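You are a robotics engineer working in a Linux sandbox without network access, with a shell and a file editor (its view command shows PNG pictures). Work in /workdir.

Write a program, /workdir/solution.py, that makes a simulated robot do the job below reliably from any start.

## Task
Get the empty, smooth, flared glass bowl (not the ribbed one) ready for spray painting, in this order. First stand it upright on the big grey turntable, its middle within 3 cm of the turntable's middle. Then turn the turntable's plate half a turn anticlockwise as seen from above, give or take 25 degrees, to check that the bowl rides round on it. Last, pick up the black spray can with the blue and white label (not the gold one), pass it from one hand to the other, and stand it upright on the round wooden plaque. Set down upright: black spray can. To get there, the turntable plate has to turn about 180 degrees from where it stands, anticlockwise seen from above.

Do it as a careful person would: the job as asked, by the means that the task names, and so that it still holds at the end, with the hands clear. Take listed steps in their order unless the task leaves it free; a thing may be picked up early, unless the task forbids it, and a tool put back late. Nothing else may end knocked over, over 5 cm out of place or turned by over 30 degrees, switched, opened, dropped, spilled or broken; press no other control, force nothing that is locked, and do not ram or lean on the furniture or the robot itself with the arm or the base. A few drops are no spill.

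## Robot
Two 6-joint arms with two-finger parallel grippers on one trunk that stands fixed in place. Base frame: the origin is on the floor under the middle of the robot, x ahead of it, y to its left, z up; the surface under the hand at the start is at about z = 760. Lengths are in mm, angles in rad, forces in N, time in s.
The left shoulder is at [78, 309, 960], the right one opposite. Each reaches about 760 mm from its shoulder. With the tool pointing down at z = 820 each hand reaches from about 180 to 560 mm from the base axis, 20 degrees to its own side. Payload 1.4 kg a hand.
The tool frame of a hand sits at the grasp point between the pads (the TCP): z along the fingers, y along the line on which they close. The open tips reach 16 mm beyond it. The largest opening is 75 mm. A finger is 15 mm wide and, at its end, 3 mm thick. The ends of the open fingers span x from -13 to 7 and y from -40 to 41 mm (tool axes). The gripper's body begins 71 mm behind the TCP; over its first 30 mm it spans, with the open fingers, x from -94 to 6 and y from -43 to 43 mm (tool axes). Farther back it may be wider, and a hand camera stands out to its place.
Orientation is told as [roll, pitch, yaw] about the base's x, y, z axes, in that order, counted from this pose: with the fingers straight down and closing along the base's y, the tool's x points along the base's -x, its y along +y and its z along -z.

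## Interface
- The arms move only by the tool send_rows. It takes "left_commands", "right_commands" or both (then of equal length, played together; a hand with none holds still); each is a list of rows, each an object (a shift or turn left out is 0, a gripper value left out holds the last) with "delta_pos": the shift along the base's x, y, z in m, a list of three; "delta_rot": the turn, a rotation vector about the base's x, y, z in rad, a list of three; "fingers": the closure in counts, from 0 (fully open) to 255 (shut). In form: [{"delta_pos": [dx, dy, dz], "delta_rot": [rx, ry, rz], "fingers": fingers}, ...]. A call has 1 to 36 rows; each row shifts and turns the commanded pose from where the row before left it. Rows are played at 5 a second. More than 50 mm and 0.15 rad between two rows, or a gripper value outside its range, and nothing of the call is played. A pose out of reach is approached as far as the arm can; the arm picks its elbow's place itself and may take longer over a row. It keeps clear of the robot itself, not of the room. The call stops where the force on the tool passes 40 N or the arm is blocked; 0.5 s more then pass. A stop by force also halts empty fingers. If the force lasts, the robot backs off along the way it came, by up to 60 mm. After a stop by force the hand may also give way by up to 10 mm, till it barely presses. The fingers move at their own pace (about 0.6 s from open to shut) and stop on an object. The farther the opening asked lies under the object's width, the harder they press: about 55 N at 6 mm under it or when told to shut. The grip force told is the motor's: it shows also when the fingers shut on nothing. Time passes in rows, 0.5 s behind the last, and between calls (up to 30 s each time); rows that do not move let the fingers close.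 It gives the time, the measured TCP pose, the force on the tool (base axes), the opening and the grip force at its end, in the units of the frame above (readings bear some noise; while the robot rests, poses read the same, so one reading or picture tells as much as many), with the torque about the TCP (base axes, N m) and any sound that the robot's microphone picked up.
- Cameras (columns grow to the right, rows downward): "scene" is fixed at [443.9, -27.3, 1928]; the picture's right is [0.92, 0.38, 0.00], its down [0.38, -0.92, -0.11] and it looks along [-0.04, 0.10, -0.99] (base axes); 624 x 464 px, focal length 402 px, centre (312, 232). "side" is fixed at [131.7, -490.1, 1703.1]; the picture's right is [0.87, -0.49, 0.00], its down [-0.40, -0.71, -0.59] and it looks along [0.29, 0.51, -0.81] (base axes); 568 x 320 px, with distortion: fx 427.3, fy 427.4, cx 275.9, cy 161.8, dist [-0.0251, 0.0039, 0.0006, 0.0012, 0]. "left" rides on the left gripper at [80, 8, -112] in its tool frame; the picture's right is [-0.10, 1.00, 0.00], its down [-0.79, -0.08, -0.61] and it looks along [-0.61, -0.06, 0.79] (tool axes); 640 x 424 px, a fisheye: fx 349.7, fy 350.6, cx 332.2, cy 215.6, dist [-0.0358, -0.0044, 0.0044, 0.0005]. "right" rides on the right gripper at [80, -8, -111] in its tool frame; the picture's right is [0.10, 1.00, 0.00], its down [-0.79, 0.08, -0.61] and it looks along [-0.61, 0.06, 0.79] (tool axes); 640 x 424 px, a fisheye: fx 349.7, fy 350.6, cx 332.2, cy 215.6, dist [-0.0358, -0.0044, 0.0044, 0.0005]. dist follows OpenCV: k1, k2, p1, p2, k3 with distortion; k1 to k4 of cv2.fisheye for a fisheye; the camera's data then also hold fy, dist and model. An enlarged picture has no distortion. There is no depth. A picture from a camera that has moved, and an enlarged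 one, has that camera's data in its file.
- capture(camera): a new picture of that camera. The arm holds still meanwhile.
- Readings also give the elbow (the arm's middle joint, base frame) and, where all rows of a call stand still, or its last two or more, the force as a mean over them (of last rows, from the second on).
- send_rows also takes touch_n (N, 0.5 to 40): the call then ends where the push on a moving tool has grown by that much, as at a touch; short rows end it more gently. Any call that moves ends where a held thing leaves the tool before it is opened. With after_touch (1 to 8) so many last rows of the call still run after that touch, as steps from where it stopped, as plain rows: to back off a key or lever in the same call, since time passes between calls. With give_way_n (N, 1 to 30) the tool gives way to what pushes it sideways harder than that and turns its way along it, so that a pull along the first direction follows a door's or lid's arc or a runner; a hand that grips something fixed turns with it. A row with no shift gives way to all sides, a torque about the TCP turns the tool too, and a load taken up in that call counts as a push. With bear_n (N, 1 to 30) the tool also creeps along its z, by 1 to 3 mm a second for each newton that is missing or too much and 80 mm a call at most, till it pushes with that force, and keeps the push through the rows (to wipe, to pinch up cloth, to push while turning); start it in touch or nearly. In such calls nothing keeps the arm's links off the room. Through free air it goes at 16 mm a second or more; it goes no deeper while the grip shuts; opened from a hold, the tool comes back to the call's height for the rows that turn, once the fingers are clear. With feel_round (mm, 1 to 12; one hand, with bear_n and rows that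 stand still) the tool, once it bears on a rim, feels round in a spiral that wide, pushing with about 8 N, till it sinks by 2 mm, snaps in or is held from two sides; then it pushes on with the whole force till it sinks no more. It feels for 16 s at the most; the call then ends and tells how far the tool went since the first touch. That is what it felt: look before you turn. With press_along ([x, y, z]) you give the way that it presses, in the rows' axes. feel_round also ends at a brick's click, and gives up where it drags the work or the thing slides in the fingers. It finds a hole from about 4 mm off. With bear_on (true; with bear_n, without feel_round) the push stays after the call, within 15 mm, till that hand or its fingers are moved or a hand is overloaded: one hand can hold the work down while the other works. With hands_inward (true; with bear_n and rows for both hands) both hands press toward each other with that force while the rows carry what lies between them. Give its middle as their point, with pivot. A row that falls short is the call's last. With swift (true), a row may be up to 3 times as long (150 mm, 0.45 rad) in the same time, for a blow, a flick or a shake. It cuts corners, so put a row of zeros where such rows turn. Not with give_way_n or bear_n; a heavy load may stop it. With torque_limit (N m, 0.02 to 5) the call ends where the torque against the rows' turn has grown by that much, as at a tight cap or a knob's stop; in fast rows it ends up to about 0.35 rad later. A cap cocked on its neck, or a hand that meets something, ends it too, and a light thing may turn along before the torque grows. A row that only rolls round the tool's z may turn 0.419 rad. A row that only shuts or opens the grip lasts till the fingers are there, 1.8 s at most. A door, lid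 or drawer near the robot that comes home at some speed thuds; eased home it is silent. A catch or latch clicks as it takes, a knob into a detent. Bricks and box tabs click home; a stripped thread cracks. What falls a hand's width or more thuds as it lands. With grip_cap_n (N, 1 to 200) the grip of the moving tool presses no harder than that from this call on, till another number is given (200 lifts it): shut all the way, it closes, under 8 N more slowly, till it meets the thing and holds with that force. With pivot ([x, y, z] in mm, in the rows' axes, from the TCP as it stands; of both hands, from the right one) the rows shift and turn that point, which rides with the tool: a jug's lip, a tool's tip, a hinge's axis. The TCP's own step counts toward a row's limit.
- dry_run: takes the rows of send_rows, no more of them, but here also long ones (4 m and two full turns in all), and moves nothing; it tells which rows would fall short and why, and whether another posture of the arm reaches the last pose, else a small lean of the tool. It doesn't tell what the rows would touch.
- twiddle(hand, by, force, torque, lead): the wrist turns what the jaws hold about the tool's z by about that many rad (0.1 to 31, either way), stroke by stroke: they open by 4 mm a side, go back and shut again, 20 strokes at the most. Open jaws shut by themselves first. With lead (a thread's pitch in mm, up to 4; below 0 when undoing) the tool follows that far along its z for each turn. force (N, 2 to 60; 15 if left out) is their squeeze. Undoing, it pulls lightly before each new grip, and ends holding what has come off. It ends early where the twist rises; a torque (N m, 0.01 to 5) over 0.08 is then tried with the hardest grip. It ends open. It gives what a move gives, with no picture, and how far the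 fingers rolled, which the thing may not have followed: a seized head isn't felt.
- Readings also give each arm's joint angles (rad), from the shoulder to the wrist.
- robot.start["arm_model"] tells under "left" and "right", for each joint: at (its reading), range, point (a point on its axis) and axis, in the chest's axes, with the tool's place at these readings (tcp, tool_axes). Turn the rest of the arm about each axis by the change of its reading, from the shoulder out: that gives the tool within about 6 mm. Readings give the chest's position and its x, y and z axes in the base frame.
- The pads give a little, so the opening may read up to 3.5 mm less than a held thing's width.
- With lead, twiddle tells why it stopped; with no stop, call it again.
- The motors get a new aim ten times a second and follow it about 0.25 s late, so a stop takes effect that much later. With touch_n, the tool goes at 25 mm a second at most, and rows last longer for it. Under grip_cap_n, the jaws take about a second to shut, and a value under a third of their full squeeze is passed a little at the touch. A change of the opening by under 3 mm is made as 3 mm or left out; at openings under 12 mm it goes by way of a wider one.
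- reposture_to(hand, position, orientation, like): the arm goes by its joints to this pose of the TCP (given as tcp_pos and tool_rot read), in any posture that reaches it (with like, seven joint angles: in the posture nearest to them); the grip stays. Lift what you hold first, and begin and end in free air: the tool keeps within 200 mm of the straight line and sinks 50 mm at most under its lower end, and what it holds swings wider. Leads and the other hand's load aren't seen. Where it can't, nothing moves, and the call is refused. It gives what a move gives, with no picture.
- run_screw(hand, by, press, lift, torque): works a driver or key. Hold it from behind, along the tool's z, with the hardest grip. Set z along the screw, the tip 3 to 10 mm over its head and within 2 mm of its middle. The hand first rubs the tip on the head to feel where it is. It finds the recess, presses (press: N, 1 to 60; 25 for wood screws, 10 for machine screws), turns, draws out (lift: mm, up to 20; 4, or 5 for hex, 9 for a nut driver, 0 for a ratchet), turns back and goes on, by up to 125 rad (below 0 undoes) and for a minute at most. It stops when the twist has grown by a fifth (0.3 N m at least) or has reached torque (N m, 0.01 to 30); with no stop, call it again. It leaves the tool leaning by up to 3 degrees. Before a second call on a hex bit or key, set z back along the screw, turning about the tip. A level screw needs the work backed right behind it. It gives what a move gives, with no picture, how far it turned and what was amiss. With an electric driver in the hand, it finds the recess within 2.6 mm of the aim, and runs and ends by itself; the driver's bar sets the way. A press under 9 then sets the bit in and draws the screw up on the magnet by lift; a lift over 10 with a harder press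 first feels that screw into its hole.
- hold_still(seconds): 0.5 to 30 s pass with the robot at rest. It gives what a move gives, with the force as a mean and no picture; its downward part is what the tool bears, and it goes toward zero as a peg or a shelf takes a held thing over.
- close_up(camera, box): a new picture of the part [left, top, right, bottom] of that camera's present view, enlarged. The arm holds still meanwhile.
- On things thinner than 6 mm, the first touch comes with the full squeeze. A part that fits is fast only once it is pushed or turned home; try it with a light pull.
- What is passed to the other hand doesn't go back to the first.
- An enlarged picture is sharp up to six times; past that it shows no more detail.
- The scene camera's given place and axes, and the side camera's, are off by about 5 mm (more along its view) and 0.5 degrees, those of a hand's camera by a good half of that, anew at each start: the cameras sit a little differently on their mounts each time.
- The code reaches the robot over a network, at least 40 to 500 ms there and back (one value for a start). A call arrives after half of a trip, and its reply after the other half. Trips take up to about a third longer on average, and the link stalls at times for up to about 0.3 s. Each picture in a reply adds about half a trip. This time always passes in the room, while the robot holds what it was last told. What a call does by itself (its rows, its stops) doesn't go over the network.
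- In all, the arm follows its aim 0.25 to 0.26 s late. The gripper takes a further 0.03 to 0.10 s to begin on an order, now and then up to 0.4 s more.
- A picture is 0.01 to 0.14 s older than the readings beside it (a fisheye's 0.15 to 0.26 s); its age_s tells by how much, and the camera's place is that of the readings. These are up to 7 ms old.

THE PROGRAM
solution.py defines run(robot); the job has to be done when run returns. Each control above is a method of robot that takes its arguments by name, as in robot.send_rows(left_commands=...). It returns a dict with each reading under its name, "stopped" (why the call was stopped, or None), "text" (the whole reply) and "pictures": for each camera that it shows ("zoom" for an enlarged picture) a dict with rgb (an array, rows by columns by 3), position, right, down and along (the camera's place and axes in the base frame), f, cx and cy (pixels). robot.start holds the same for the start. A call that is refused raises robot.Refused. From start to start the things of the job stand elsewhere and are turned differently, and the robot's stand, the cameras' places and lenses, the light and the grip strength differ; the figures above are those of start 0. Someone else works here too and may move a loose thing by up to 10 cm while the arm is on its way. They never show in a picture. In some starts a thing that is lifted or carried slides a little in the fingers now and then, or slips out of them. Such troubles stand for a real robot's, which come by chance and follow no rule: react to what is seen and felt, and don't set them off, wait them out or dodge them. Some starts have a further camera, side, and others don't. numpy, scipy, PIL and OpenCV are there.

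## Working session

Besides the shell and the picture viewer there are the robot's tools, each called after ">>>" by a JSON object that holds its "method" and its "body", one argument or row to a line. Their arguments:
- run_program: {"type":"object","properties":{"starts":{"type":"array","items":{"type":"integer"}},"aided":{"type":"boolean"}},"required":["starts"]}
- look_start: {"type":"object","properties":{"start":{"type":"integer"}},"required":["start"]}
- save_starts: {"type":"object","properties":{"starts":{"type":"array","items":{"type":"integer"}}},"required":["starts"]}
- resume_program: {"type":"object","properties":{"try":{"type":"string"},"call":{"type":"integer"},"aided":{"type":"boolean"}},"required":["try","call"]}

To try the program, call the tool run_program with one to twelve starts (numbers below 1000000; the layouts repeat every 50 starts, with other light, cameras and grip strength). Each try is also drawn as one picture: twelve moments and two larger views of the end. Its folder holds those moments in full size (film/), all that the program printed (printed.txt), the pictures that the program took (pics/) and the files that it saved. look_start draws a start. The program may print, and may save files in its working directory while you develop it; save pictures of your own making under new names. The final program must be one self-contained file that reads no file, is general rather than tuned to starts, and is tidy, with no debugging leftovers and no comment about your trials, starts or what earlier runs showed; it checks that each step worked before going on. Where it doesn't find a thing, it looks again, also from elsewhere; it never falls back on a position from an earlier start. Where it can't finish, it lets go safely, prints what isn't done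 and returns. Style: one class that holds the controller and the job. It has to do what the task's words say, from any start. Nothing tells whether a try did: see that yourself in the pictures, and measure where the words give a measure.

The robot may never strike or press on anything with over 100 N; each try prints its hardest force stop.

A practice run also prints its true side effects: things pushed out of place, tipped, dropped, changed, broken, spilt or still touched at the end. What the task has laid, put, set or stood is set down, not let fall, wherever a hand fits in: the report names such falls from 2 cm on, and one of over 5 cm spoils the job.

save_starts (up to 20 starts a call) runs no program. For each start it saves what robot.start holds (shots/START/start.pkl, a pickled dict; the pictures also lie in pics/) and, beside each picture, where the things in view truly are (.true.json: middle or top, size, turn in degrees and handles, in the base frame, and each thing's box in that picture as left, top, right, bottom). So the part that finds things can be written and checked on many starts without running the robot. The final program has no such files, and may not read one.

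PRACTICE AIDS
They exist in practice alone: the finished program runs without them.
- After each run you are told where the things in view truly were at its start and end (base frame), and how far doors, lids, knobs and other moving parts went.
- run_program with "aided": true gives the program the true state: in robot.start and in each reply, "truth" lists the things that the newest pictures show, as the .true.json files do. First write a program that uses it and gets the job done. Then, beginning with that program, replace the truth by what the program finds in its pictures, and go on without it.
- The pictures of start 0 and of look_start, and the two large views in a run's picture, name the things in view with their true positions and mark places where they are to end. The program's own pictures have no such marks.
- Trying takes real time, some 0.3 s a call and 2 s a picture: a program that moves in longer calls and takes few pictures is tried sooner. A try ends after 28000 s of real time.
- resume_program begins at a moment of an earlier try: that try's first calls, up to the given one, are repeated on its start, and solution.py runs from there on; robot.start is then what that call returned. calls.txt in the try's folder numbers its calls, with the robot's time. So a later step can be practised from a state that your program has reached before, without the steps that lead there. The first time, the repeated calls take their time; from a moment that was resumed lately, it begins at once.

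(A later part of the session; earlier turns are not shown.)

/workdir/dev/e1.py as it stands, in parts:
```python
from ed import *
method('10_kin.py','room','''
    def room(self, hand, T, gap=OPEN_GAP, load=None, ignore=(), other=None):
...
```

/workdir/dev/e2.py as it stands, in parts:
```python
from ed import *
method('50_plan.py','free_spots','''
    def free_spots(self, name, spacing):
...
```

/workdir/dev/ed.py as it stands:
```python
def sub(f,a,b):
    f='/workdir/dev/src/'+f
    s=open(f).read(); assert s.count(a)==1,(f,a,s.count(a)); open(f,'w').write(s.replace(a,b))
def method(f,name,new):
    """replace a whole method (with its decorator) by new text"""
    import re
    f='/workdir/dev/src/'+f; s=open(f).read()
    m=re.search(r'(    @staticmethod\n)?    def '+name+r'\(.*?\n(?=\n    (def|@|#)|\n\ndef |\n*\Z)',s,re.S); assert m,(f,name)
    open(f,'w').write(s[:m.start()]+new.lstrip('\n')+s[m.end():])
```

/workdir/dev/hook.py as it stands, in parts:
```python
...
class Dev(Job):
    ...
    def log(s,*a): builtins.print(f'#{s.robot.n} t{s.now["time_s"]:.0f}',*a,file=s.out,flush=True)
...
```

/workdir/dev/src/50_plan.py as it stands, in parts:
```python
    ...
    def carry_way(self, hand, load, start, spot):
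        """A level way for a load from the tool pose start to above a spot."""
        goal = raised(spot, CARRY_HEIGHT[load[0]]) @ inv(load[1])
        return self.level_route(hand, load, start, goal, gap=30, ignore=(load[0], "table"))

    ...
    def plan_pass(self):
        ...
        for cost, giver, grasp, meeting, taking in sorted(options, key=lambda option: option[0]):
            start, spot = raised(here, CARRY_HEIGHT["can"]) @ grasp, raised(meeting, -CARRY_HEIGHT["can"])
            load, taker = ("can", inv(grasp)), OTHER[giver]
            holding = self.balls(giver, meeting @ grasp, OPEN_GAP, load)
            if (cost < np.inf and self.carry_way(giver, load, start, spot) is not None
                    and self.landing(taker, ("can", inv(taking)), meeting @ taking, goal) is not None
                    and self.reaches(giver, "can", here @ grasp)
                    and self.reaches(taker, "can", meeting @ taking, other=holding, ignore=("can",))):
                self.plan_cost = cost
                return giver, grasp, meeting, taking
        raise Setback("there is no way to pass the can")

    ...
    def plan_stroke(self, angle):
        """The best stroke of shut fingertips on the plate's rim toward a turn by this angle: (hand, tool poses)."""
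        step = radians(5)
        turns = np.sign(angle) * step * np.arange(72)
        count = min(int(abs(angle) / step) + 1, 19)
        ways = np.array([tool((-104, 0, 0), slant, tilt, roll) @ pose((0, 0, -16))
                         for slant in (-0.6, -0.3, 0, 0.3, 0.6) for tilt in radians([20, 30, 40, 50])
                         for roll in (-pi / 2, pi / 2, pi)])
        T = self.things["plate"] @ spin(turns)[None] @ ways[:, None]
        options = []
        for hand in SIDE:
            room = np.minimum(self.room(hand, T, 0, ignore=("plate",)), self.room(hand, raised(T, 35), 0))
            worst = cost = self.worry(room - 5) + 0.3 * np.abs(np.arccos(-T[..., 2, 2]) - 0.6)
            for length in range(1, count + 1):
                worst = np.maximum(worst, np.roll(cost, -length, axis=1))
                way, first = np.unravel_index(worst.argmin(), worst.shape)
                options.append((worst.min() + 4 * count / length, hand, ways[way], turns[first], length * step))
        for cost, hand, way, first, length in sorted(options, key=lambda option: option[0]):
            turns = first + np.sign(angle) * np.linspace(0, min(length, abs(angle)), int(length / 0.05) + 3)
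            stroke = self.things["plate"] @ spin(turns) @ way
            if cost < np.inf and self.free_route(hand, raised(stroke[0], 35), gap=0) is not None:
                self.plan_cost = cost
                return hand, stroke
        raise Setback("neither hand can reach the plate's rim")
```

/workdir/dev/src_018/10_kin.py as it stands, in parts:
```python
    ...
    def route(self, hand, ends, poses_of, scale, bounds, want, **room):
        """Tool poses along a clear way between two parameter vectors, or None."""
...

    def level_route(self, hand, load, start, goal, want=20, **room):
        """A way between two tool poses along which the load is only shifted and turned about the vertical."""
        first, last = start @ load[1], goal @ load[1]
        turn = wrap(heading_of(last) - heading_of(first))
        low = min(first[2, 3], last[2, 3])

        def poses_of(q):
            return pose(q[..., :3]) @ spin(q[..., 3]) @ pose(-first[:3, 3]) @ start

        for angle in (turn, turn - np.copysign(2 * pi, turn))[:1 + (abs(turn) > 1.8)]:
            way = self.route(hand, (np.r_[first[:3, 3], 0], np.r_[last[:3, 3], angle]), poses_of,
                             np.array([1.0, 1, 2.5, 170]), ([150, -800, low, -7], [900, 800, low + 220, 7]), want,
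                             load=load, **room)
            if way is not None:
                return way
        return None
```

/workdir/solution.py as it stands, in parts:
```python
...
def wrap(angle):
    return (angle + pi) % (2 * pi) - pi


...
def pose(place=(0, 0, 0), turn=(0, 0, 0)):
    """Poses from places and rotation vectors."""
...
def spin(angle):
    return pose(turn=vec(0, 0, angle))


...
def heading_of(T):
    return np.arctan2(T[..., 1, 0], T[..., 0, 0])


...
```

>>> {"method": "run_program", "body": {
  "starts": [60,67,68,69,70,71,72,73,74,75,76,77],
  "aided": true
}}

```text
start 60: the program ran to its end; ended at 436 s after 224 calls; force stops 0; side effects: none; picture: runs/020_start60/film.png
truly, at the start (base frame, mm): flared bowl middle [595.0, 178.0, 807.0], turned 8.0 degrees; turntable top [578.0, -142.0, 786.0], turned -90.0 degrees; turntable plate middle [578.0, -142.0, 782.0], turned to 0.0 degrees (shut 0.0, open 360.0); black spray paint can middle [413.0, 154.0, 873.0], turned -160.0 degrees; round wooden plaque middle [373.0, -123.0, 766.0], turned 7.0 degrees; black can trigger middle [442.0, 165.0, 960.0], turned to -0.0 degrees (shut 0.0, open 17.0); ribbed bowl middle [588.0, 402.0, 804.0], turned -90.0 degrees; bag of wooden balls middle [596.0, 422.0, 776.0], its own corners [[530.0, 380.0, 774.0], [593.0, 345.0, 770.0], [657.0, 453.0, 802.0], [593.0, 489.0, 805.0]], 86% lying open
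truly, at the end (base frame, mm): flared bowl middle [582.0, -143.0, 833.0], turned -155.0 degrees; turntable top [578.0, -142.0, 786.0], turned 91.0 degrees; turntable plate middle [578.0, -142.0, 782.0], turned to 181.0 degrees (shut 0.0, open 360.0); black spray paint can middle [374.0, -121.0, 885.0], turned -165.0 degrees; round wooden plaque middle [373.0, -123.0, 766.0], turned 7.0 degrees
truly, parts that move: turntable plate turns from 0 (shut) to 360 (open) degrees: 0 at the start, -1.9 to 181 on the way, 181 at the end; black can trigger turns from 0 (shut) to 17 (open) degrees: -0 at the start, -0 to -0 on the way, -0 at the end; outlet switch turns from -14 (shut) to 14 (open) degrees: 14 at the start, 14 to 14 on the way, 14 at the end; wire stand turns from 0 (shut) to 60 (open) degrees: -0 at the start, -0 to -0 on the way, -0 at the end; glue gun trigger turns from 0 (shut) to 18 (open) degrees: -0 at the start, -0 to -0 on the way, -0 at the end; loaded glue stick slides from 0 (shut) to 100 (open) mm: 30 at the start, 30 to 30 on the way, 30 at the end
Done.

start 67: the program ran to its end; ended at 374 s after 203 calls; force stops 0; side effects: none; picture: runs/020_start67/film.png
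truly, at the start (base frame, mm): flared bowl middle [624.0, -120.0, 807.0], turned 146.0 degrees; turntable top [414.0, -332.0, 786.0], turned -135.0 degrees; turntable plate middle [414.0, -332.0, 782.0], turned to 0.0 degrees (shut 0.0, open 360.0); black spray paint can middle [465.0, 178.0, 873.0], turned -54.0 degrees; round wooden plaque middle [414.0, -39.0, 766.0], turned 37.0 degrees; black can trigger middle [447.0, 203.0, 960.0], turned to -0.0 degrees (shut 0.0, open 17.0); outlet switch middle [256.0, -553.0, 798.0], turned to 14.0 degrees (shut -14.0, open 14.0); sanding block middle [113.0, -516.0, 775.0], turned -60.0 degrees; glue gun plug middle [311.0, -608.0, 801.0], turned -135.0 degrees; loaded glue stick middle [683.0, -422.0, 852.0], slid to 30.0 (shut 0.0, open 100.0)
truly, at the end (base frame, mm): flared bowl middle [424.0, -333.0, 833.0], turned -35.0 degrees; turntable top [414.0, -332.0, 786.0], turned 43.0 degrees; turntable plate middle [414.0, -332.0, 782.0], turned to 178.2 degrees (shut 0.0, open 360.0); black spray paint can middle [410.0, -34.0, 885.0], turned -60.0 degrees; round wooden plaque middle [414.0, -39.0, 766.0], turned 37.0 degrees; sanding block middle [113.0, -516.0, 775.0], turned -60.0 degrees; outlet switch middle [256.0, -553.0, 798.0], turned to 14.0 degrees (shut -14.0, open 14.0); art brush middle [92.0, -587.0, 764.0], turned -47.0 degrees; glue gun plug middle [311.0, -608.0, 801.0], turned -135.0 degrees; art brush middle [67.0, -612.0, 764.0], turned -43.0 degrees; desk fan vanes middle [325.0, -826.0, 1025.0], turned to 0.0 degrees (shut 0.0, open 180.0); brush pot middle [85.0, -735.0, 809.0], turned -135.0 degrees; desk fan speed dial middle [330.0, -798.0, 807.0], turned to 0.0 degrees (shut 0.0,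 open 120.0); desk fan middle [317.0, -867.0, 959.0], turned 170.0 degrees
truly, parts that move: turntable plate turns from 0 (shut) to 360 (open) degrees: 0 at the start, -1.6 to 178.2 on the way, 178.2 at the end; black can trigger turns from 0 (shut) to 17 (open) degrees: -0 at the start, -0 to -0 on the way, -0 at the end; outlet switch turns from -14 (shut) to 14 (open) degrees: 14 at the start, 14 to 14 on the way, 14 at the end; loaded glue stick slides from 0 (shut) to 100 (open) mm: 30 at the start, 30 to 30 on the way, 30 at the end; desk fan vanes turns from 0 (shut) to 180 (open) degrees: 0 at the start, 0 to 0 on the way, 0 at the end; desk fan speed dial turns from 0 (shut) to 120 (open) degrees: 0 at the start, 0 to 0 on the way, 0 at the end; glue gun trigger turns from 0 (shut) to 18 (open) degrees: -0 at the start, -0 to -0 on the way, -0 at the end; wire stand turns from 0 (shut) to 60 (open) degrees: -0 at the start, -0 to -0 on the way, -0 at the end
Done.

start 68: the program ran to its end; ended at 365 s after 201 calls; force stops 0; side effects: none; picture: runs/020_start68/film.png
truly, at the start (base frame, mm): flared bowl middle [587.0, 60.0, 807.0], turned -8.0 degrees; turntable top [628.0, -242.0, 786.0], turned -90.0 degrees; turntable plate middle [628.0, -242.0, 782.0], turned to 0.0 degrees (shut 0.0, open 360.0); black spray paint can middle [382.0, 77.0, 873.0], turned 129.0 degrees; round wooden plaque middle [423.0, -135.0, 766.0], turned -22.0 degrees; black can trigger middle [401.0, 53.0, 960.0], turned to -0.0 degrees (shut 0.0, open 17.0); ribbed bowl middle [638.0, 302.0, 804.0], turned -90.0 degrees; bag of wooden balls middle [646.0, 322.0, 776.0], its own corners [[580.0, 280.0, 774.0], [643.0, 245.0, 770.0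], [707.0, 353.0, 802.0], [643.0, 389.0, 805.0]], 86% lying open
truly, at the end (base frame, mm): flared bowl middle [628.0, -239.0, 833.0], turned 156.0 degrees; turntable top [628.0, -242.0, 786.0], turned 91.0 degrees; turntable plate middle [628.0, -242.0, 782.0], turned to 181.1 degrees (shut 0.0, open 360.0); black spray paint can middle [427.0, -129.0, 885.0], turned 119.0 degrees; round wooden plaque middle [423.0, -135.0, 766.0], turned -22.0 degrees
truly, parts that move: turntable plate turns from 0 (shut) to 360 (open) degrees: 0 at the start, 0 to 181.1 on the way, 181.1 at the end; black can trigger turns from 0 (shut) to 17 (open) degrees: -0 at the start, -0 to -0 on the way, -0 at the end; outlet switch turns from -14 (shut) to 14 (open) degrees: 14 at the start, 14 to 14 on the way, 14 at the end; wire stand turns from 0 (shut) to 60 (open) degrees: -0 at the start, -0 to -0 on the way, -0 at the end; glue gun trigger turns from 0 (shut) to 18 (open) degrees: -0 at the start, -0 to -0 on the way, -0 at the end; loaded glue stick slides from 0 (shut) to 100 (open) mm: 30 at the start, 30 to 30 on the way, 30 at the end
Done.

start 69: the program ran to its end; ended at 453 s after 215 calls; force stops 0; side effects: none; picture: runs/020_start69/film.png
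truly, at the start (base frame, mm): flared bowl middle [690.0, -2.0, 807.0], turned -176.0 degrees; turntable top [678.0, -292.0, 786.0], turned -90.0 degrees; turntable plate middle [678.0, -292.0, 782.0], turned to 0.0 degrees (shut 0.0, open 360.0); black spray paint can middle [457.0, 208.0, 873.0], turned -162.0 degrees; round wooden plaque middle [426.0, -315.0, 766.0], turned 48.0 degrees; black can trigger middle [486.0, 217.0, 960.0], turned to -0.0 degrees (shut 0.0, open 17.0); painting turntable middle [678.0, -292.0, 768.0], turned -90.0 degrees
truly, at the end (base frame, mm): flared bowl middle [681.0, -291.0, 833.0], turned 5.0 degrees; turntable top [678.0, -292.0, 786.0], turned 91.0 degrees; turntable plate middle [678.0, -292.0, 782.0], turned to 180.6 degrees (shut 0.0, open 360.0); black spray paint can middle [425.0, -319.0, 885.0], turned 104.0 degrees; round wooden plaque middle [426.0, -315.0, 766.0], turned 48.0 degrees; black can trigger middle [433.0, -348.0, 972.0], turned to -0.0 degrees (shut 0.0, open 17.0)
truly, parts that move: turntable plate turns from 0 (shut) to 360 (open) degrees: 0 at the start, -0.4 to 181.2 on the way, 180.6 at the end; black can trigger turns from 0 (shut) to 17 (open) degrees: -0 at the start, -0 to -0 on the way, -0 at the end; wire stand turns from 0 (shut) to 60 (open) degrees: -0 at the start, -0 to -0 on the way, -0 at the end; outlet switch turns from -14 (shut) to 14 (open) degrees: 14 at the start, 14 to 14 on the way, 14 at the end; glue gun trigger turns from 0 (shut) to 18 (open) degrees: -0 at the start, -0 to -0 on the way, -0 at the end; loaded glue stick slides from 0 (shut) to 100 (open) mm: 30 at the start, 30 to 30 on the way, 30 at the end
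Done.

start 70: the program ran to its end; ended at 396 s after 209 calls; force stops 0; side effects: none; picture: runs/020_start70/film.png
truly, at the start (base frame, mm): flared bowl middle [672.0, 20.0, 807.0], turned 11.0 degrees; turntable top [678.0, -192.0, 786.0], turned -90.0 degrees; turntable plate middle [678.0, -192.0, 782.0], turned to 0.0 degrees (shut 0.0, open 360.0); black spray paint can middle [384.0, 286.0, 873.0], turned -44.0 degrees; round wooden plaque middle [419.0, -210.0, 766.0], turned 33.0 degrees; black can trigger middle [362.0, 307.0, 960.0], turned to -0.0 degrees (shut 0.0, open 17.0)
truly, at the end (base frame, mm): flared bowl middle [683.0, -190.0, 833.0], turned -166.0 degrees; turntable top [678.0, -192.0, 786.0], turned 93.0 degrees; turntable plate middle [678.0, -192.0, 782.0], turned to 183.0 degrees (shut 0.0, open 360.0); black spray paint can middle [419.0, -209.0, 885.0], turned -104.0 degrees; round wooden plaque middle [419.0, -210.0, 766.0], turned 33.0 degrees
truly, parts that move: turntable plate turns from 0 (shut) to 360 (open) degrees: 0 at the start, 0 to 183.1 on the way, 183 at the end; black can trigger turns from 0 (shut) to 17 (open) degrees: -0 at the start, -0 to -0 on the way, -0 at the end; outlet switch turns from -14 (shut) to 14 (open) degrees: 14 at the start, 14 to 14 on the way, 14 at the end; wire stand turns from 0 (shut) to 60 (open) degrees: -0 at the start, -0 to -0 on the way, -0 at the end; glue gun trigger turns from 0 (shut) to 18 (open) degrees: -0 at the start, -0 to -0 on the way, -0 at the end; loaded glue stick slides from 0 (shut) to 100 (open) mm: 30 at the start, 30 to 30 on the way, 30 at the end
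Done.

start 71: the program ran to its end; ended at 357 s after 186 calls; force stops 0; side effects: none; picture: runs/020_start71/film.png
truly, at the start (base frame, mm): flared bowl middle [568.0, 187.0, 807.0], turned -87.0 degrees; turntable top [578.0, -142.0, 786.0], turned -90.0 degrees; turntable plate middle [578.0, -142.0, 782.0], turned to 0.0 degrees (shut 0.0, open 360.0); black spray paint can middle [392.0, 199.0, 873.0], turned 159.0 degrees; round wooden plaque middle [324.0, 53.0, 766.0], turned 152.0 degrees; black can trigger middle [421.0, 188.0, 960.0], turned to -0.0 degrees (shut 0.0, open 17.0); ribbed bowl middle [588.0, 402.0, 804.0], turned -90.0 degrees; bag of wooden balls middle [596.0, 423.0, 776.0], its own corners [[530.0, 380.0, 774.0], [593.0, 345.0, 770.0], [657.0, 453.0, 802.0], [593.0, 489.0, 805.0]], 86% lying open
truly, at the end (base frame, mm): flared bowl middle [580.0, -137.0, 833.0], turned 52.0 degrees; turntable top [578.0, -142.0, 786.0], turned 79.0 degrees; turntable plate middle [578.0, -142.0, 782.0], turned to 169.3 degrees (shut 0.0, open 360.0); black spray paint can middle [335.0, 45.0, 885.0], turned 123.0 degrees; round wooden plaque middle [324.0, 53.0, 766.0], turned 152.0 degrees
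truly, parts that move: turntable plate turns from 0 (shut) to 360 (open) degrees: 0 at the start, -0.4 to 169.3 on the way, 169.3 at the end; black can trigger turns from 0 (shut) to 17 (open) degrees: -0 at the start, -0 to -0 on the way, -0 at the end; wire stand turns from 0 (shut) to 60 (open) degrees: -0 at the start, -0 to -0 on the way, -0 at the end; loaded glue stick slides from 0 (shut) to 100 (open) mm: 30 at the start, 30 to 30 on the way, 30 at the end; glue gun trigger turns from 0 (shut) to 18 (open) degrees: -0 at the start, -0 to -0 on the way, -0 at the end; outlet switch turns from -14 (shut) to 14 (open) degrees: 14 at the start, 14 to 14 on the way, 14 at the end
Done.

start 72: the program ran to its end; ended at 517 s after 257 calls; force stops 0; side effects: none; picture: runs/020_start72/film.png
truly, at the start (base frame, mm): flared bowl middle [631.0, 90.0, 807.0], turned 108.0 degrees; turntable top [628.0, -142.0, 786.0], turned -90.0 degrees; turntable plate middle [628.0, -142.0, 782.0], turned to 0.0 degrees (shut 0.0, open 360.0); black spray paint can middle [458.0, 262.0, 873.0], turned 115.0 degrees; round wooden plaque middle [392.0, 87.0, 766.0], turned -17.0 degrees; black can trigger middle [471.0, 234.0, 960.0], turned to -0.0 degrees (shut 0.0, open 17.0)
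truly, at the end (base frame, mm): flared bowl middle [628.0, -141.0, 833.0], turned -72.0 degrees; turntable top [628.0, -142.0, 786.0], turned 91.0 degrees; turntable plate middle [628.0, -142.0, 782.0], turned to 181.1 degrees (shut 0.0, open 360.0); black spray paint can middle [389.0, 86.0, 885.0], turned 74.0 degrees; round wooden plaque middle [392.0, 87.0, 766.0], turned -17.0 degrees
truly, parts that move: turntable plate turns from 0 (shut) to 360 (open) degrees: 0 at the start, 0 to 181.1 on the way, 181.1 at the end; black can trigger turns from 0 (shut) to 17 (open) degrees: -0 at the start, -0 to -0 on the way, -0 at the end; wire stand turns from 0 (shut) to 60 (open) degrees: -0 at the start, -0 to -0 on the way, -0 at the end; loaded glue stick slides from 0 (shut) to 100 (open) mm: 30 at the start, 30 to 30 on the way, 30 at the end; outlet switch turns from -14 (shut) to 14 (open) degrees: 14 at the start, 14 to 14 on the way, 14 at the end; glue gun trigger turns from 0 (shut) to 18 (open) degrees: -0 at the start, -0 to -0 on the way, -0 at the end
Setback: the right arm was stopped: stopped in row 11 (right hand): the arm was blocked; the commanded pose is now the measured one.
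Done.

start 73: the program ran to its end; ended at 364 s after 201 calls; force stops 0; side effects: none; picture: runs/020_start73/film.png
truly, at the start (base frame, mm): flared bowl middle [673.0, 60.0, 807.0], turned 177.0 degrees; turntable top [628.0, -192.0, 786.0], turned -90.0 degrees; turntable plate middle [628.0, -192.0, 782.0], turned to 0.0 degrees (shut 0.0, open 360.0); black spray paint can middle [457.0, 193.0, 873.0], turned -71.0 degrees; round wooden plaque middle [397.0, -105.0, 766.0], turned 147.0 degrees; black can trigger middle [447.0, 222.0, 960.0], turned to -0.0 degrees (shut 0.0, open 17.0); painting turntable middle [628.0, -192.0, 768.0], turned -90.0 degrees; ribbed bowl middle [638.0, 352.0, 804.0], turned -90.0 degrees; bag of wooden balls middle [646.0, 372.0, 776.0], its own corners [[580.0, 330.0, 774.0], [643.0, 295.0, 770.0], [707.0, 403.0, 802.0], [643.0, 439.0, 805.0]], 86% lying open; sanding block middle [545.0, -535.0, 775.0], turned -15.0 degrees
truly, at the end (base frame, mm): flared bowl middle [626.0, -190.0, 833.0], turned -3.0 degrees; turntable top [628.0, -192.0, 786.0], turned 92.0 degrees; turntable plate middle [628.0, -192.0, 782.0], turned to 181.7 degrees (shut 0.0, open 360.0); black spray paint can middle [397.0, -96.0, 885.0], turned -74.0 degrees; round wooden plaque middle [397.0, -105.0, 766.0], turned 147.0 degrees
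truly, parts that move: turntable plate turns from 0 (shut) to 360 (open) degrees: 0 at the start, 0 to 182.9 on the way, 181.7 at the end; black can trigger turns from 0 (shut) to 17 (open) degrees: -0 at the start, -0 to -0 on the way, -0 at the end; outlet switch turns from -14 (shut) to 14 (open) degrees: 14 at the start, 14 to 14 on the way, 14 at the end; wire stand turns from 0 (shut) to 60 (open) degrees: -0 at the start, -0 to -0 on the way, -0 at the end; glue gun trigger turns from 0 (shut) to 18 (open) degrees: -0 at the start, -0 to -0 on the way, -0 at the end; loaded glue stick slides from 0 (shut) to 100 (open) mm: 30 at the start, 30 to 30 on the way, 30 at the end; desk fan speed dial turns from 0 (shut) to 120 (open) degrees: 0 at the start, 0 to 0 on the way, 0 at the end
Done.

start 74: the program ran to its end; ended at 390 s after 208 calls; force stops 0; side effects: none; picture: runs/020_start74/film.png
truly, at the start (base frame, mm): flared bowl middle [671.0, 82.0, 807.0], turned -87.0 degrees; turntable top [628.0, -142.0, 786.0], turned -90.0 degrees; turntable plate middle [628.0, -142.0, 782.0], turned to 0.0 degrees (shut 0.0, open 360.0); black spray paint can middle [417.0, 246.0, 873.0], turned -139.0 degrees; round wooden plaque middle [348.0, 79.0, 766.0], turned -87.0 degrees
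truly, at the end (base frame, mm): flared bowl middle [634.0, -139.0, 833.0], turned 93.0 degrees; turntable top [628.0, -142.0, 786.0], turned 90.0 degrees; turntable plate middle [628.0, -142.0, 782.0], turned to 179.7 degrees (shut 0.0, open 360.0); black spray paint can middle [346.0, 80.0, 885.0], turned -149.0 degrees; round wooden plaque middle [348.0, 77.0, 766.0], turned -87.0 degrees
truly, parts that move: turntable plate turns from 0 (shut) to 360 (open) degrees: 0 at the start, -0.5 to 179.7 on the way, 179.7 at the end; black can trigger turns from 0 (shut) to 17 (open) degrees: -0 at the start, -0 to -0 on the way, -0 at the end; wire stand turns from 0 (shut) to 60 (open) degrees: -0 at the start, -0 to -0 on the way, -0 at the end; glue gun trigger turns from 0 (shut) to 18 (open) degrees: -0 at the start, -0 to -0 on the way, -0 at the end; loaded glue stick slides from 0 (shut) to 100 (open) mm: 30 at the start, 30 to 30 on the way, 30 at the end; outlet switch turns from -14 (shut) to 14 (open) degrees: 14 at the start, 14 to 14 on the way, 14 at the end
Done.

start 75: the program ran to its end; ended at 422 s after 246 calls; force stops 0; side effects: none; picture: runs/020_start75/film.png
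truly, at the start (base frame, mm): flared bowl middle [658.0, 83.0, 807.0], turned 174.0 degrees; turntable top [628.0, -242.0, 786.0], turned -90.0 degrees; turntable plate middle [628.0, -242.0, 782.0], turned to 0.0 degrees (shut 0.0, open 360.0); black spray paint can middle [467.0, -15.0, 873.0], turned 16.0 degrees; round wooden plaque middle [375.0, -220.0, 766.0], turned 78.0 degrees; black can trigger middle [437.0, -24.0, 960.0], turned to -0.0 degrees (shut 0.0, open 17.0); ribbed bowl middle [638.0, 302.0, 804.0], turned -90.0 degrees; bag of wooden balls middle [646.0, 322.0, 776.0], its own corners [[580.0, 280.0, 774.0], [643.0, 245.0, 770.0], [707.0, 353.0, 802.0], [643.0, 389.0, 805.0]], 86% lying open; sanding block middle [545.0, -585.0, 775.0], turned -15.0 degrees
truly, at the end (base frame, mm): flared bowl middle [630.0, -242.0, 833.0], turned -39.0 degrees; turntable top [628.0, -242.0, 786.0], turned 89.0 degrees; turntable plate middle [628.0, -242.0, 782.0], turned to 179.4 degrees (shut 0.0, open 360.0); black spray paint can middle [375.0, -216.0, 885.0], turned -73.0 degrees; round wooden plaque middle [375.0, -220.0, 766.0], turned 78.0 degrees; black can trigger middle [366.0, -186.0, 972.0], turned to -0.0 degrees (shut 0.0, open 17.0)
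truly, parts that move: turntable plate turns from 0 (shut) to 360 (open) degrees: 0 at the start, -1.3 to 179.4 on the way, 179.4 at the end; black can trigger turns from 0 (shut) to 17 (open) degrees: -0 at the start, -0 to -0 on the way, -0 at the end; wire stand turns from 0 (shut) to 60 (open) degrees: -0 at the start, -0 to -0 on the way, -0 at the end; glue gun trigger turns from 0 (shut) to 18 (open) degrees: -0 at the start, -0 to -0 on the way, -0 at the end; loaded glue stick slides from 0 (shut) to 100 (open) mm: 30 at the start, 30 to 30 on the way, 30 at the end; outlet switch turns from -14 (shut) to 14 (open) degrees: 14 at the start, 14 to 14 on the way, 14 at the end
Done.

start 76: the program ran to its end; ended at 364 s after 201 calls; force stops 0; side effects: none; picture: runs/020_start76/film.png
truly, at the start (base frame, mm): flared bowl middle [589.0, 162.0, 807.0], turned 77.0 degrees; turntable top [628.0, -142.0, 786.0], turned -90.0 degrees; turntable plate middle [628.0, -142.0, 782.0], turned to 0.0 degrees (shut 0.0, open 360.0); black spray paint can middle [337.0, 94.0, 873.0], turned -92.0 degrees; round wooden plaque middle [286.0, -73.0, 766.0], turned -91.0 degrees; black can trigger middle [338.0, 125.0, 960.0], turned to -0.0 degrees (shut 0.0, open 17.0); ribbed bowl middle [638.0, 402.0, 804.0], turned -90.0 degrees; bag of wooden balls middle [646.0, 422.0, 776.0], its own corners [[580.0, 380.0, 774.0], [643.0, 345.0, 770.0], [707.0, 453.0, 802.0], [643.0, 489.0, 805.0]], 86% lying open
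truly, at the end (base frame, mm): flared bowl middle [634.0, -141.0, 833.0], turned -118.0 degrees; turntable top [628.0, -142.0, 786.0], turned 90.0 degrees; turntable plate middle [628.0, -142.0, 782.0], turned to 180.1 degrees (shut 0.0, open 360.0); black spray paint can middle [284.0, -76.0, 885.0], turned -74.0 degrees; round wooden plaque middle [286.0, -73.0, 766.0], turned -91.0 degrees
truly, parts that move: turntable plate turns from 0 (shut) to 360 (open) degrees: 0 at the start, -1.4 to 180.1 on the way, 180.1 at the end; black can trigger turns from 0 (shut) to 17 (open) degrees: -0 at the start, -0 to -0 on the way, -0 at the end; wire stand turns from 0 (shut) to 60 (open) degrees: -0 at the start, -0 to -0 on the way, -0 at the end; loaded glue stick slides from 0 (shut) to 100 (open) mm: 30 at the start, 30 to 30 on the way, 30 at the end; glue gun trigger turns from 0 (shut) to 18 (open) degrees: -0 at the start, -0 to -0 on the way, -0 at the end; outlet switch turns from -14 (shut) to 14 (open) degrees: 14 at the start, 14 to 14 on the way, 14 at the end
Done.

start 77: the program ran to its end; ended at 443 s after 213 calls; force stops 0; side effects: none; picture: runs/020_start77/film.png
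truly, at the start (base frame, mm): flared bowl middle [602.0, 151.0, 807.0], turned -106.0 degrees; turntable top [628.0, -142.0, 786.0], turned -90.0 degrees; turntable plate middle [628.0, -142.0, 782.0], turned to 0.0 degrees (shut 0.0, open 360.0); black spray paint can middle [349.0, 341.0, 873.0], turned 147.0 degrees; round wooden plaque middle [454.0, -78.0, 766.0], turned -179.0 degrees; black can trigger middle [375.0, 324.0, 960.0], turned to -0.0 degrees (shut 0.0, open 17.0)
truly, at the end (base frame, mm): flared bowl middle [628.0, -139.0, 833.0], turned 76.0 degrees; turntable top [628.0, -142.0, 786.0], turned 90.0 degrees; turntable plate middle [628.0, -142.0, 782.0], turned to 180.5 degrees (shut 0.0, open 360.0); black spray paint can middle [455.0, -80.0, 886.0], turned 104.0 degrees; round wooden plaque middle [454.0, -78.0, 766.0], turned -179.0 degrees
truly, parts that move: turntable plate turns from 0 (shut) to 360 (open) degrees: 0 at the start, 0 to 180.6 on the way, 180.5 at the end; black can trigger turns from 0 (shut) to 17 (open) degrees: -0 at the start, -0 to -0 on the way, -0 at the end; outlet switch turns from -14 (shut) to 14 (open) degrees: 14 at the start, 14 to 14 on the way, 14 at the end; wire stand turns from 0 (shut) to 60 (open) degrees: -0 at the start, -0 to -0 on the way, -0 at the end; loaded glue stick slides from 0 (shut) to 100 (open) mm: 30 at the start, 30 to 30 on the way, 30 at the end; glue gun trigger turns from 0 (shut) to 18 (open) degrees: -0 at the start, -0 to -0 on the way, -0 at the end
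Done.
```

```bash
cd /workdir/runs; grep -B9 -A14 'SAY Setback' 020_start72/log.txt | cut -c1-170; python3 - <<'E'
import re,glob,numpy as np
np.set_printoptions(precision=1,suppress=True,linewidth=200)
for f in sorted(glob.glob('020*/log.txt')):
    L=open(f).read().split('\n'); out=[]
    for i,l in enumerate(L):
        if 'LET_GO' in l:
            S=[x for x in L[i:i+7] if re.search(r'   [lr] ',x)][:4]
            out.append(' '.join(str(np.array(re.search(r'(?:moved|miss) \[(.*?)\]',x)[1].split(),float).round().astype(int)) for x in S))
    print(f[4:11],' | '.join(out))
E
```

```text
#32 t82   r 9r  at [528.  51. 896.] miss [-1.4 -2.7  0.7] [-0.2  0.1 -0.2] B0.0/0.5 F [-5. -4.  2.] w 56.1  
#34 t83 SIGHT right bowl sup 0.77 change [-0.7  1.6  0.7] [ 0.  -0.   0.1] err [ -9.1   1.7 -18.5] [-3.5  3.9  0.2] | vs true [-13.5  10.5   0. ] tilt 0.0/0 z760.0
#35 t85   r 1r  at [531.  52. 896.] miss [1.1 0.1 0.5] [-0.1  0.1 -0.2] B0.0/0.8 F [-10.  -6.   0.] w 56.1  
#36 t88   r 11r  at [554.  66. 860.] miss [-1.4 -0.4  0.4] [ 0.3 -0.2  0.1] B0.0/-0.2 F [-5. -2.  1.] w 56.1  
#38 t89 SIGHT right bowl sup 0.83 change [ 0.3 -0.1  0.6] [-0.   0.3  0.2] err [ -9.5   1.5 -18.6] [-3.5  4.2  0.4] | vs true [-13.5  10.5   0. ] tilt 0.0/0 z760.0
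#39 t92   r 5r f255 at [553.  66. 860.] moved [-0.3  0.  -0.7] [-0.2  0.1  0. ] B0.0/0.1 F [-6. -4.  1.] w 3.9  
#39 t92 LIFT right
#40 t94   r 7r  at [556.  68. 864.] miss [2.7 1.6 4.3] [ 0.3 -0.6  0.1] B4.7/4.4 F [ 2.  2. -2.] w 3.9  
#41 t98   r 11r  at [545.  60. 862.] miss [ -7.8  -6.1 -22.5] [-2.   2.5 -0.1] B0.0/5.8 F [-1.  0. -0.] w 3.9 the right arm was stopped: stopped in row 11 (right hand): t
#41 t98 SAY Setback: the right arm was stopped: stopped in row 11 (right hand): the arm was blocked; the commanded pose is now the measured one.
#41 t98 LIFT right
#42 t100   r 7r  at [548.  62. 866.] miss [3.2 2.  4.5] [ 0.6 -1.  -0.1] B4.7/3.6 F [-0. -0. -4.] w 3.9  {'stops so far': 1}
#43 t104   r 11r  at [548.  61. 885.] miss [ 3.5  1.2 -2.1] [ 0.2 -0.5  0.2] B4.7/3.0 F [ 2.  2. -3.] w 3.9  {'stops so far': 1}
#45 t105 LOAD right bowl sup 0.79 change [ 3.   2.2 -0.1] [ 1.4 -1.1 -0. ] | vs true [-9.9 12.1  2.5] tilt 1.0/2 z777.0
#46 t107   r 4r  at [540.  56. 878.] miss [ 0.2 -0.3 -7.3] [-0.2  0.5 -0.1] B4.7/3.1 F [-1. -1. -5.] w 3.9  {'stops so far': 1}
#48 t110   r 3r  at [540.  55. 886.] miss [ 0.5 -0.8  0.1] [ 0.1 -0.  -0. ] B4.7/3.0 F [-3.  0. -5.] w 3.9  {'stops so far': 1}
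#48 t110 BRING right [610. 100. 760.]z[ 0.  0. 10.]
#49 t111   r 1r  at [548.  64. 896.] miss [ 4.  -0.8  9.9] [ 0.8 -1.3 -0.1] B4.7/2.3 F [-8. -6. -4.] w 3.9  {'stops so far': 1}
#49 t111 SET_DOWN right 
#51 t112 LOAD right bowl sup 0.76 change [ 0.5  0.2 -0.5] [-0.   0.1 -0. ] | vs true [-11.3  15.1   1.4] tilt 1.5/1 z792.0
#52 t115   r 8r  at [543.  66. 874.] miss [-1.2  1.  -0.6] [-0.1  0.3  0.3] B4.7/3.1 F [ 0.  1. -1.] w 3.9  {'stops so far': 1}
#53 t118   r 9r  at [544.  68. 864.] miss [1.3 1.4 1.8] [ 0.2 -0.2 -0.4] B4.7/3.5 F [ 6.  3. -2.] w 3.9  {'stops so far': 1}
#53 t118 LET_GO right
#53 t118 RELAX right
start60 [-1  0 -2] [0 0 0] [0 0 0] [0 0 0] | [ 1  0 -1] [0 0 0] [-1  1 -2] [0 0 0]
start67 [-2  1 -2] [0 0 0] [0 0 0] [0 0 0] | [0 0 0] [0 0 0] [0 0 0] [0 0 0]
start68 [-1  0 -1] [0 1 0] [ 0 -1  0] [0 0 0] | [1 1 0] [0 0 0] [1 0 0] [0 0 0]
start69 [-3  0 -4] [0 0 0] [0 0 0] [0 0 0] | [ 0  0 -3] [-1  0  0] [0 0 0] [0 0 0]
start70 [-1  0 -2] [0 0 0] [0 0 0] [0 0 0] | [ 0 -1 -1] [0 0 0] [0 0 0] [0 0 0]
start71 [-1  0 -1] [ 0 -1  0] [0 0 0] [0 0 0] | [0 0 0] [0 0 0] [0 0 0] [0 0 0]
start72 [ 0 -1 -2] [0 0 0] [3 2 3] [0 0 0] | [-2  0 -3] [0 0 0] [-2  0 -1] [0 0 0] | [-2  1 -1] [0 0 0] [-1 -1 -2] [0 0 0]
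start73 [-1 -1 -1] [0 0 0] [0 0 0] [0 0 0] | [0 0 0] [0 0 0] [0 0 0] [0 0 0]
start74 [-3 -1 -4] [ 0  0 -1] [0 0 0] [0 0 0] | [0 0 0] [0 0 0] [0 0 0] [0 0 0]
start75 [-2  6 -8] [ 1  1 -1] [0 0 0] [0 0 0] | [-1  0 -2] [0 0 0] [0 0 0] [0 0 0] | [0 0 0] [0 0 0] [0 0 0] [0 0 0]
start76 [-2  0 -2] [0 0 0] [0 0 0] [0 0 0] | [-1 -1 -1] [0 0 0] [0 0 0] [0 0 0]
start77 [-1 -1 -1] [0 0 0] [0 0 0] [0 0 0] | [-1  0 -1] [0 0 0] [0 0 0] [0 0 0]
```

```bash
cd /workdir/runs; python3 - <<'E'
import re,glob,numpy as np
np.set_printoptions(precision=1,suppress=True,linewidth=200)
R=[]
for f in sorted(glob.glob('01[6-9]*/log.txt')+glob.glob('020*/log.txt')):
    on=None; last={}; n=0
    for l in open(f):
        w=l.split()
        if 'TAKE' in l: what=w[4]; on=None
        elif ' LIFT ' in l: on=w[3][0]; n=0
        elif 'LET_GO' in l or 'SAY' in l: on=None
        elif 'DELIVER' in l: on=w[3][0]; n=5
        m=re.search(r'   ([lr]) (\d+)r .*?at \[(.*?)\] (miss|moved) \[(.*?)\] \[(.*?)\] B(.*?)/(.*?) F',l)
        if m:
            p=np.array(m[3].split(),float); h=m[1]
            if on==h and h in last and m[4]=='miss':
                n+=1
                if n>1: R.append((what,f[:11],p[2]-last[h][2],np.linalg.norm(p-last[h]),float(m[8]),float(m[5].split()[2]),n))
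            last[h]=p
for what in('bowl','can'):
    for name,c in(('first lift',lambda r:r[6]==2),('up',lambda r:r[2]>3 and r[3]<25 and r[6]>2),('down',lambda r:r[2]<-3 and r[3]<25),('far',lambda r:r[3]>50)):
        A=np.array([r[4:6] for r in R if r[0]==what and c(r)]); print(what,name,len(A),'B',np.percentile(A[:,0],[0,10,50,90,100]),'miss z',np.percentile(A[:,1],[0,10,50,90,100]))
E
```

```text
bowl first lift 65 B [0.5 3.9 4.4 4.8 5.8] miss z [-22.5 -13.6  -9.9  -6.6  -1.7]
bowl up 72 B [0.9 3.7 4.4 4.9 5.4] miss z [-8.5 -7.4 -2.5  4.2  9.9]
bowl down 138 B [0.8 4.2 4.8 5.5 6. ] miss z [-8.6 -2.6  1.3  3.7  8.8]
bowl far 93 B [3.6 4.3 4.6 5.  5.5] miss z [-9.8 -6.1 -2.5  2.5  7.5]
can first lift 62 B [0.6 3.8 4.9 5.7 7.1] miss z [-12.4  -8.6  -3.5   0.3  36.6]
can up 37 B [3.  4.3 5.2 7.  7.5] miss z [-6.5 -2.2  1.   3.5  6.5]
can down 129 B [3.4 4.5 6.  6.8 8.7] miss z [-9.2 -2.2  1.1  4.9  7.6]
can far 112 B [0.6 4.4 5.5 6.6 7.9] miss z [-6.2 -3.2 -0.5  2.2 36.6]
```

```bash
cd /workdir/runs; awk -F'[# ]' '$2>=39 && $2<=75' 020_start60/log.txt | grep -v INSPECT | grep -v RELAX| cut -c1-150 | head -34; grep -E 'TAKE|BRING|LOAD|LET_GO|INSPECT bowl' 020_start75/log.txt | head -24 | cut -c1-150
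```

```text
#39 t92   l 11r  at [552. 239. 853.] miss [ 1.8 -3.1 10.3] [-0.5 -0.6 -0.4] B0.0/-0.9 F [-7.  0.  2.] w 55.8  
#41 t93 SIGHT left bowl sup 0.69 change [-0.5 -1.2  0.6] [0. 0. 0.] err [ 2.6  3.7 -1.3] [1.1 1.4 1.9] | vs true [4.2 4.5 0. ] tilt 0.0/0 z760.0
#42 t95   l 2r  at [554. 240. 848.] miss [ 3.9 -3.   5.5] [-0.8 -1.3 -0.3] B0.0/-2.9 F [-4. -1.  3.] w 55.8  
#43 t96   l 1r  at [550. 243. 841.] miss [-0.7 -0.5 -1. ] [-0.2 -0.2 -0.3] B0.0/-3.4 F [4. 1. 3.] w 55.8  
#44 t98   l 5r f255 at [547. 244. 835.] moved [-2.3  1.6 -6.1] [0.1 0.8 0.2] B0.0/-2.9 F [2. 1. 2.] w 4.3  
#44 t98 LIFT left
#45 t100   l 5r  at [548. 244. 837.] miss [ 0.3 -0.8  1.5] [-0.3 -0.1 -0. ] B4.7/2.3 F [-1. -0. -1.] w 4.3  
#46 t103   l 9r  at [545. 246. 848.] miss [ -2.5   2.2 -10.7] [0.7 1.3 0.3] B4.7/3.7 F [ 2.  0. -7.] w 4.3  
#47 t104   l 2r  at [547. 245. 860.] miss [-0.5  1.   0.8] [ 0.6 -0.1  0.1] B4.7/4.9 F [ 2.  0. -5.] w 4.3  
#49 t105 LOAD left bowl sup 0.73 change [ 2.8 -3.5  0.3] [-3.6 -2.9 -0.1] | vs true [ 7.  -1.3  1.4] tilt 4.2/2 z778.0
#50 t108   l 8r  at [549. 243. 870.] miss [0.5 0.5 5. ] [-0.7 -0.7  0. ] B4.7/3.4 F [-9. -2. -4.] w 4.3  
#51 t109   l 1r  at [549. 243. 866.] miss [ 0.8 -0.1  0.5] [ 0.4  0.  -0.1] B4.7/3.9 F [-7. -1. -3.] w 4.3  
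#51 t109 DELIVER left plate
#53 t109 BRING left [ 582.7 -135.8  786. ]z[-0.  0. 10.]
#54 t113   l 9r  at [551. 218. 902.] miss [-0.  -0.1 -5.9] [-0.2  0.6  0. ] B4.7/4.2 F [ 8.  2. -4.] w 4.3  
#56 t114 LOAD left bowl sup 0.68 change [-0.9  0.4 -1.3] [ 0.4  0.8 -0. ] | vs true [ 7.7 -1.6 -0.7] tilt 1.6/3 z813.0
#57 t117   l 9r  at [552. 184. 941.] miss [-0.2  0.2 -1.6] [-0.   0.2 -0.1] B4.7/4.5 F [ 3.  0. -5.] w 4.3  
#59 t118 LOAD left bowl sup 0.80 change [-1.8  3.   1.2] [ 0.8  0.2 -0. ] | vs true [6.8 0.6 1.2] tilt 1.2/2 z855.0
#60 t122   l 12r  at [537.  82. 929.] miss [-1.9 -0.4  7.5] [-0.2 -0.6  0. ] B4.7/4.7 F [ 1. -1. -2.] w 4.3  
#62 t123 LOAD left bowl sup 0.82 change [-1.1  1.5  0.6] [0.3 0.2 0. ] | vs true [5.8 1.3 2.1] tilt 0.5/1 z847.0
#63 t127   l 11r  at [525.  -6. 899.] miss [-3.1 -0.  -5.2] [ 0.3  0.6 -0.1] B4.7/4.8 F [-5.  3. -4.] w 4.3  
#65 t128 LOAD left bowl sup 0.82 change [-0.4 -0.4 -0.3] [-0.2  0.2  0. ] | vs true [6.9 0.5 2.7] tilt 1.1/2 z813.0
#66 t132   l 13r  at [515. -94. 892.] miss [-0.9 -0.5  3.2] [-0.  -0.4 -0.2] B4.7/4.4 F [-3.  2. -3.] w 4.3  
#68 t133 SIGHT left plate sup 0.70 change [-3.5  3.3 -3.8] [ 0.6 -0.3  0.1] err [ 2.3  7.  -4. ] [ 1.4 -0.2  2.3] | vs true [4.7 6.2 0. ] tilt 0.0/Non
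#68 t133 SET_DOWN left 
#70 t134 LOAD left bowl sup 0.75 change [ 0.7 -0.4 -0.7] [0. 0. 0.] | vs true [ 4.4  3.5 -0.2] tilt 1.1/1 z807.0
#71 t136   l 4r  at [517. -96. 879.] miss [-1.3  0.1 -1.4] [0.4 0.2 0.1] B4.7/4.8 F [-8.  6. -3.] w 4.3  
#72 t139   l 9r  at [516. -96. 869.] miss [-0.7 -0.  -0.1] [-0.3 -0.4 -0.1] B4.7/3.9 F [ 3. -3. -2.] w 4.3  
#72 t139 LET_GO left
#73 t141   l 5r  at [515. -96. 866.] moved [-1.3  0.  -2.5] [ 0.1  0.1 -0.2] B0.0/-0.1 F [-4.  3. -2.] w 4.3  
#74 t143   l 5r  at [515. -96. 866.] moved [0. 0. 0.] [ 0.1 -0.1 -0. ] B0.0/0.0 F [ 4. -3. -1.] w 4.3  
#75 t146   l 5r f65 at [515. -96. 866.] moved [-0.2 -0.2 -0.2] [-0.1  0.1  0. ] B0.0/-0.0 F [-0.  0. -0.] w 55.8  
#8 t13 INSPECT bowl sup 0.59 at [657.5  84.4 760. ] | vs true [-0.5  1.4  0. ] tilt 0.0/0 z760.0
#25 t55 TAKE left bowl [-61.5  50.2  81. ]z[ 4.4 -4.4 -7.9]
#46 t86 LOAD left bowl sup 0.82 change [ 2.4  0.4 -1.8] [-1.6 -1.4 -0. ] | vs true [3.4 0.1 0.7] tilt 1.6/1 z778.0
#47 t88 BRING left [600. -20. 760.]z[ 0.  0. 10.]
#50 t91 LOAD left bowl sup 0.77 change [ 0.1 -0.4  0.3] [-0.2 -0.1  0. ] | vs true [ 2.1 -3.7  0.7] tilt 0.3/2 z776.0
#55 t96 LOAD left bowl sup 0.54 change [14.6 -3.8 -5.2] [-1.8 -1.9 -0. ] | vs true [14.9 -6.6 -5. ] tilt 3.6/1 z785.0
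#57 t101 LET_GO left
#67 t118 INSPECT bowl sup 0.73 at [588.7  -4.1 760. ] | vs true [1.7 1.9 0. ] tilt 0.0/0 z760.0
#69 t118 TAKE right bowl [-28.2 -74.2  81. ]z[ 1.6  5.9 -7.9]
#89 t149 LOAD right bowl sup 0.43 change [0.8 1.5 4.8] [ 2.6  0.5 -0. ] | vs true [1.2 0.7 6.2] tilt 2.4/2 z779.0
#92 t151 BRING right [ 628.8 -241.6  786. ]z[-0. -0. 10.]
#95 t155 LOAD right bowl sup 0.66 change [-0.4  3.7 -0.9] [ 0.9  0.5 -0. ] | vs true [1.6 2.6 4. ] tilt 1.0/2 z787.0
#98 t159 LOAD right bowl sup 0.77 change [-0.2  0.  -0.2] [0.  0.2 0. ] | vs true [3.1 1.5 3.9] tilt 1.1/2 z795.0
#101 t163 LOAD right bowl sup 0.83 change [-1.8 -2.2  0.6] [-0.5  0.3  0. ] | vs true [ 0.4 -0.7  4.3] tilt 1.2/2 z799.0
#106 t168 LOAD right bowl sup 0.82 change [-0.4 -0.7  0.2] [-0.2  0.1  0. ] | vs true [4.5 0.7 1.1] tilt 0.4/1 z811.0
#108 t174 LET_GO right
#118 t190 INSPECT bowl sup 0.81 at [ 626.7 -241.8  786. ] | vs true [0.7 0.2 0. ] tilt 0.0/0 z786.0
#136 t230 INSPECT bowl sup 0.85 at [ 628.6 -244.   786. ] | vs true [1.6 1.  0. ] tilt 0.0/0 z786.0
#154 t271 INSPECT bowl sup 0.85 at [ 631.2 -242.6  786. ] | vs true [1.2 0.4 0. ] tilt 0.0/0 z786.0
#171 t307 INSPECT bowl sup 0.85 at [ 631.4 -241.4  786. ] | vs true [1.4 0.6 0. ] tilt 0.0/0 z786.0
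#173 t307 TAKE left can [ -1.5   0.  216.4]z[ 8.7  0.  -5. ]
#189 t336 LOAD left can sup 0.84 change [-0.8 -0.6 -0. ] [-0.1  0.4 -0.3] | vs true [-0.5 -0.2  1.5] tilt 0.4/0 z786.0 dyaw -1
#189 t336 BRING left [ 375. -220.  772.]z[ 0.  0. 10.]
#192 t341 LOAD left can sup 0.88 change [-0.8  0.7 -0.1] [ 0.2  0.3 -0.2] | vs true [-1.7 -3.1  2.5] tilt 1.6/1 z783.0 dyaw -1
```

```bash
cd /workdir/dev; cp -r src src_020; python3 - <<'E'
from ed import *
method('10_kin.py','level_route','''
    def level_route(self, hand, load, start, goal, want=20, **room):
        """A way between two tool poses, low if possible, that only shifts the load and turns it about the vertical."""
        first, last = start @ load[1], goal @ load[1]
        turn = wrap(heading_of(last) - heading_of(first))
        angles = (turn, turn - np.copysign(2 * pi, turn)) if abs(turn) > 1.8 else (turn,)
        low, high = sorted((first[2, 3], last[2, 3]))

        def poses_of(q):
            return pose(q[..., :3]) @ spin(q[..., 3]) @ pose(-first[:3, 3]) @ start

        for headroom, angle in itertools.product((10, 200), angles):
            ends = np.r_[first[:3, 3], 0], np.r_[last[:3, 3], angle]
            bounds = [150, -800, low, -7], [900, 800, high + headroom, 7]
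            way = self.route(hand, ends, poses_of, np.array([1.0, 1, 2.5, 170]), bounds, want, load=load, **room)
            if way is not None:
                return way
        return None
''')
sub('50_plan.py','''                self.plan_cost = cost
                return giver,''','''                return giver,''')
sub('50_plan.py','''                self.plan_cost = cost
                return hand, stroke''','''                return hand, stroke''')
E
cd ..; python3 dev/build.py; awk 'length>120{print FILENAME": "FNR": "length}' dev/src/*.py; python3 -m pyflakes solution.py 2>&1 | head; python3 -m pycodestyle --max-line-length=120 solution.py 2>&1 | head -30; for c in $(grep -oE '^[A-Z_, ]+ =' solution.py | tr -d '=,' ); do n=$(grep -cw $c solution.py); [ $n -lt 2 ] && echo unused $c; done; for f in $(grep -oE 'def [a-z_]+' solution.py | cut -c5-); do n=$(grep -cw $f solution.py); [ $n -lt 2 ] && echo unused $f; done; python3 - <<'E'
import re,glob
import numpy as np
H=[]
for f in sorted(glob.glob('/workdir/runs/020*/log.txt')):
    z={'bowl':[], 'can':[]}
    for l in open(f):
        m=re.search(r'LOAD \w+ (\w+) .* z(\d+)',l)
        if m: z[m[1]].append(int(m[2]))
    print(f[18:25],max(z['bowl'])-760,max(z['can'])-760,end=' | ')
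E
```

```text
1464 lines
dev/src/20_move.py: 10: 121
dev/src/45_survey.py: 5: 121
dev/src/50_plan.py: 39: 128
dev/src/50_plan.py: 43: 125
python3.13: No module named pyflakes
python3.13: No module named pycodestyle
unused __init__
start60 95 44 | start67 49 42 | start68 52 30 | start69 41 43 | start70 54 36 | start71 42 41 | start72 45 38 | start73 41 36 | start74 44 38 | start75 51 39 | start76 51 40 | start77 43 43 | 
```

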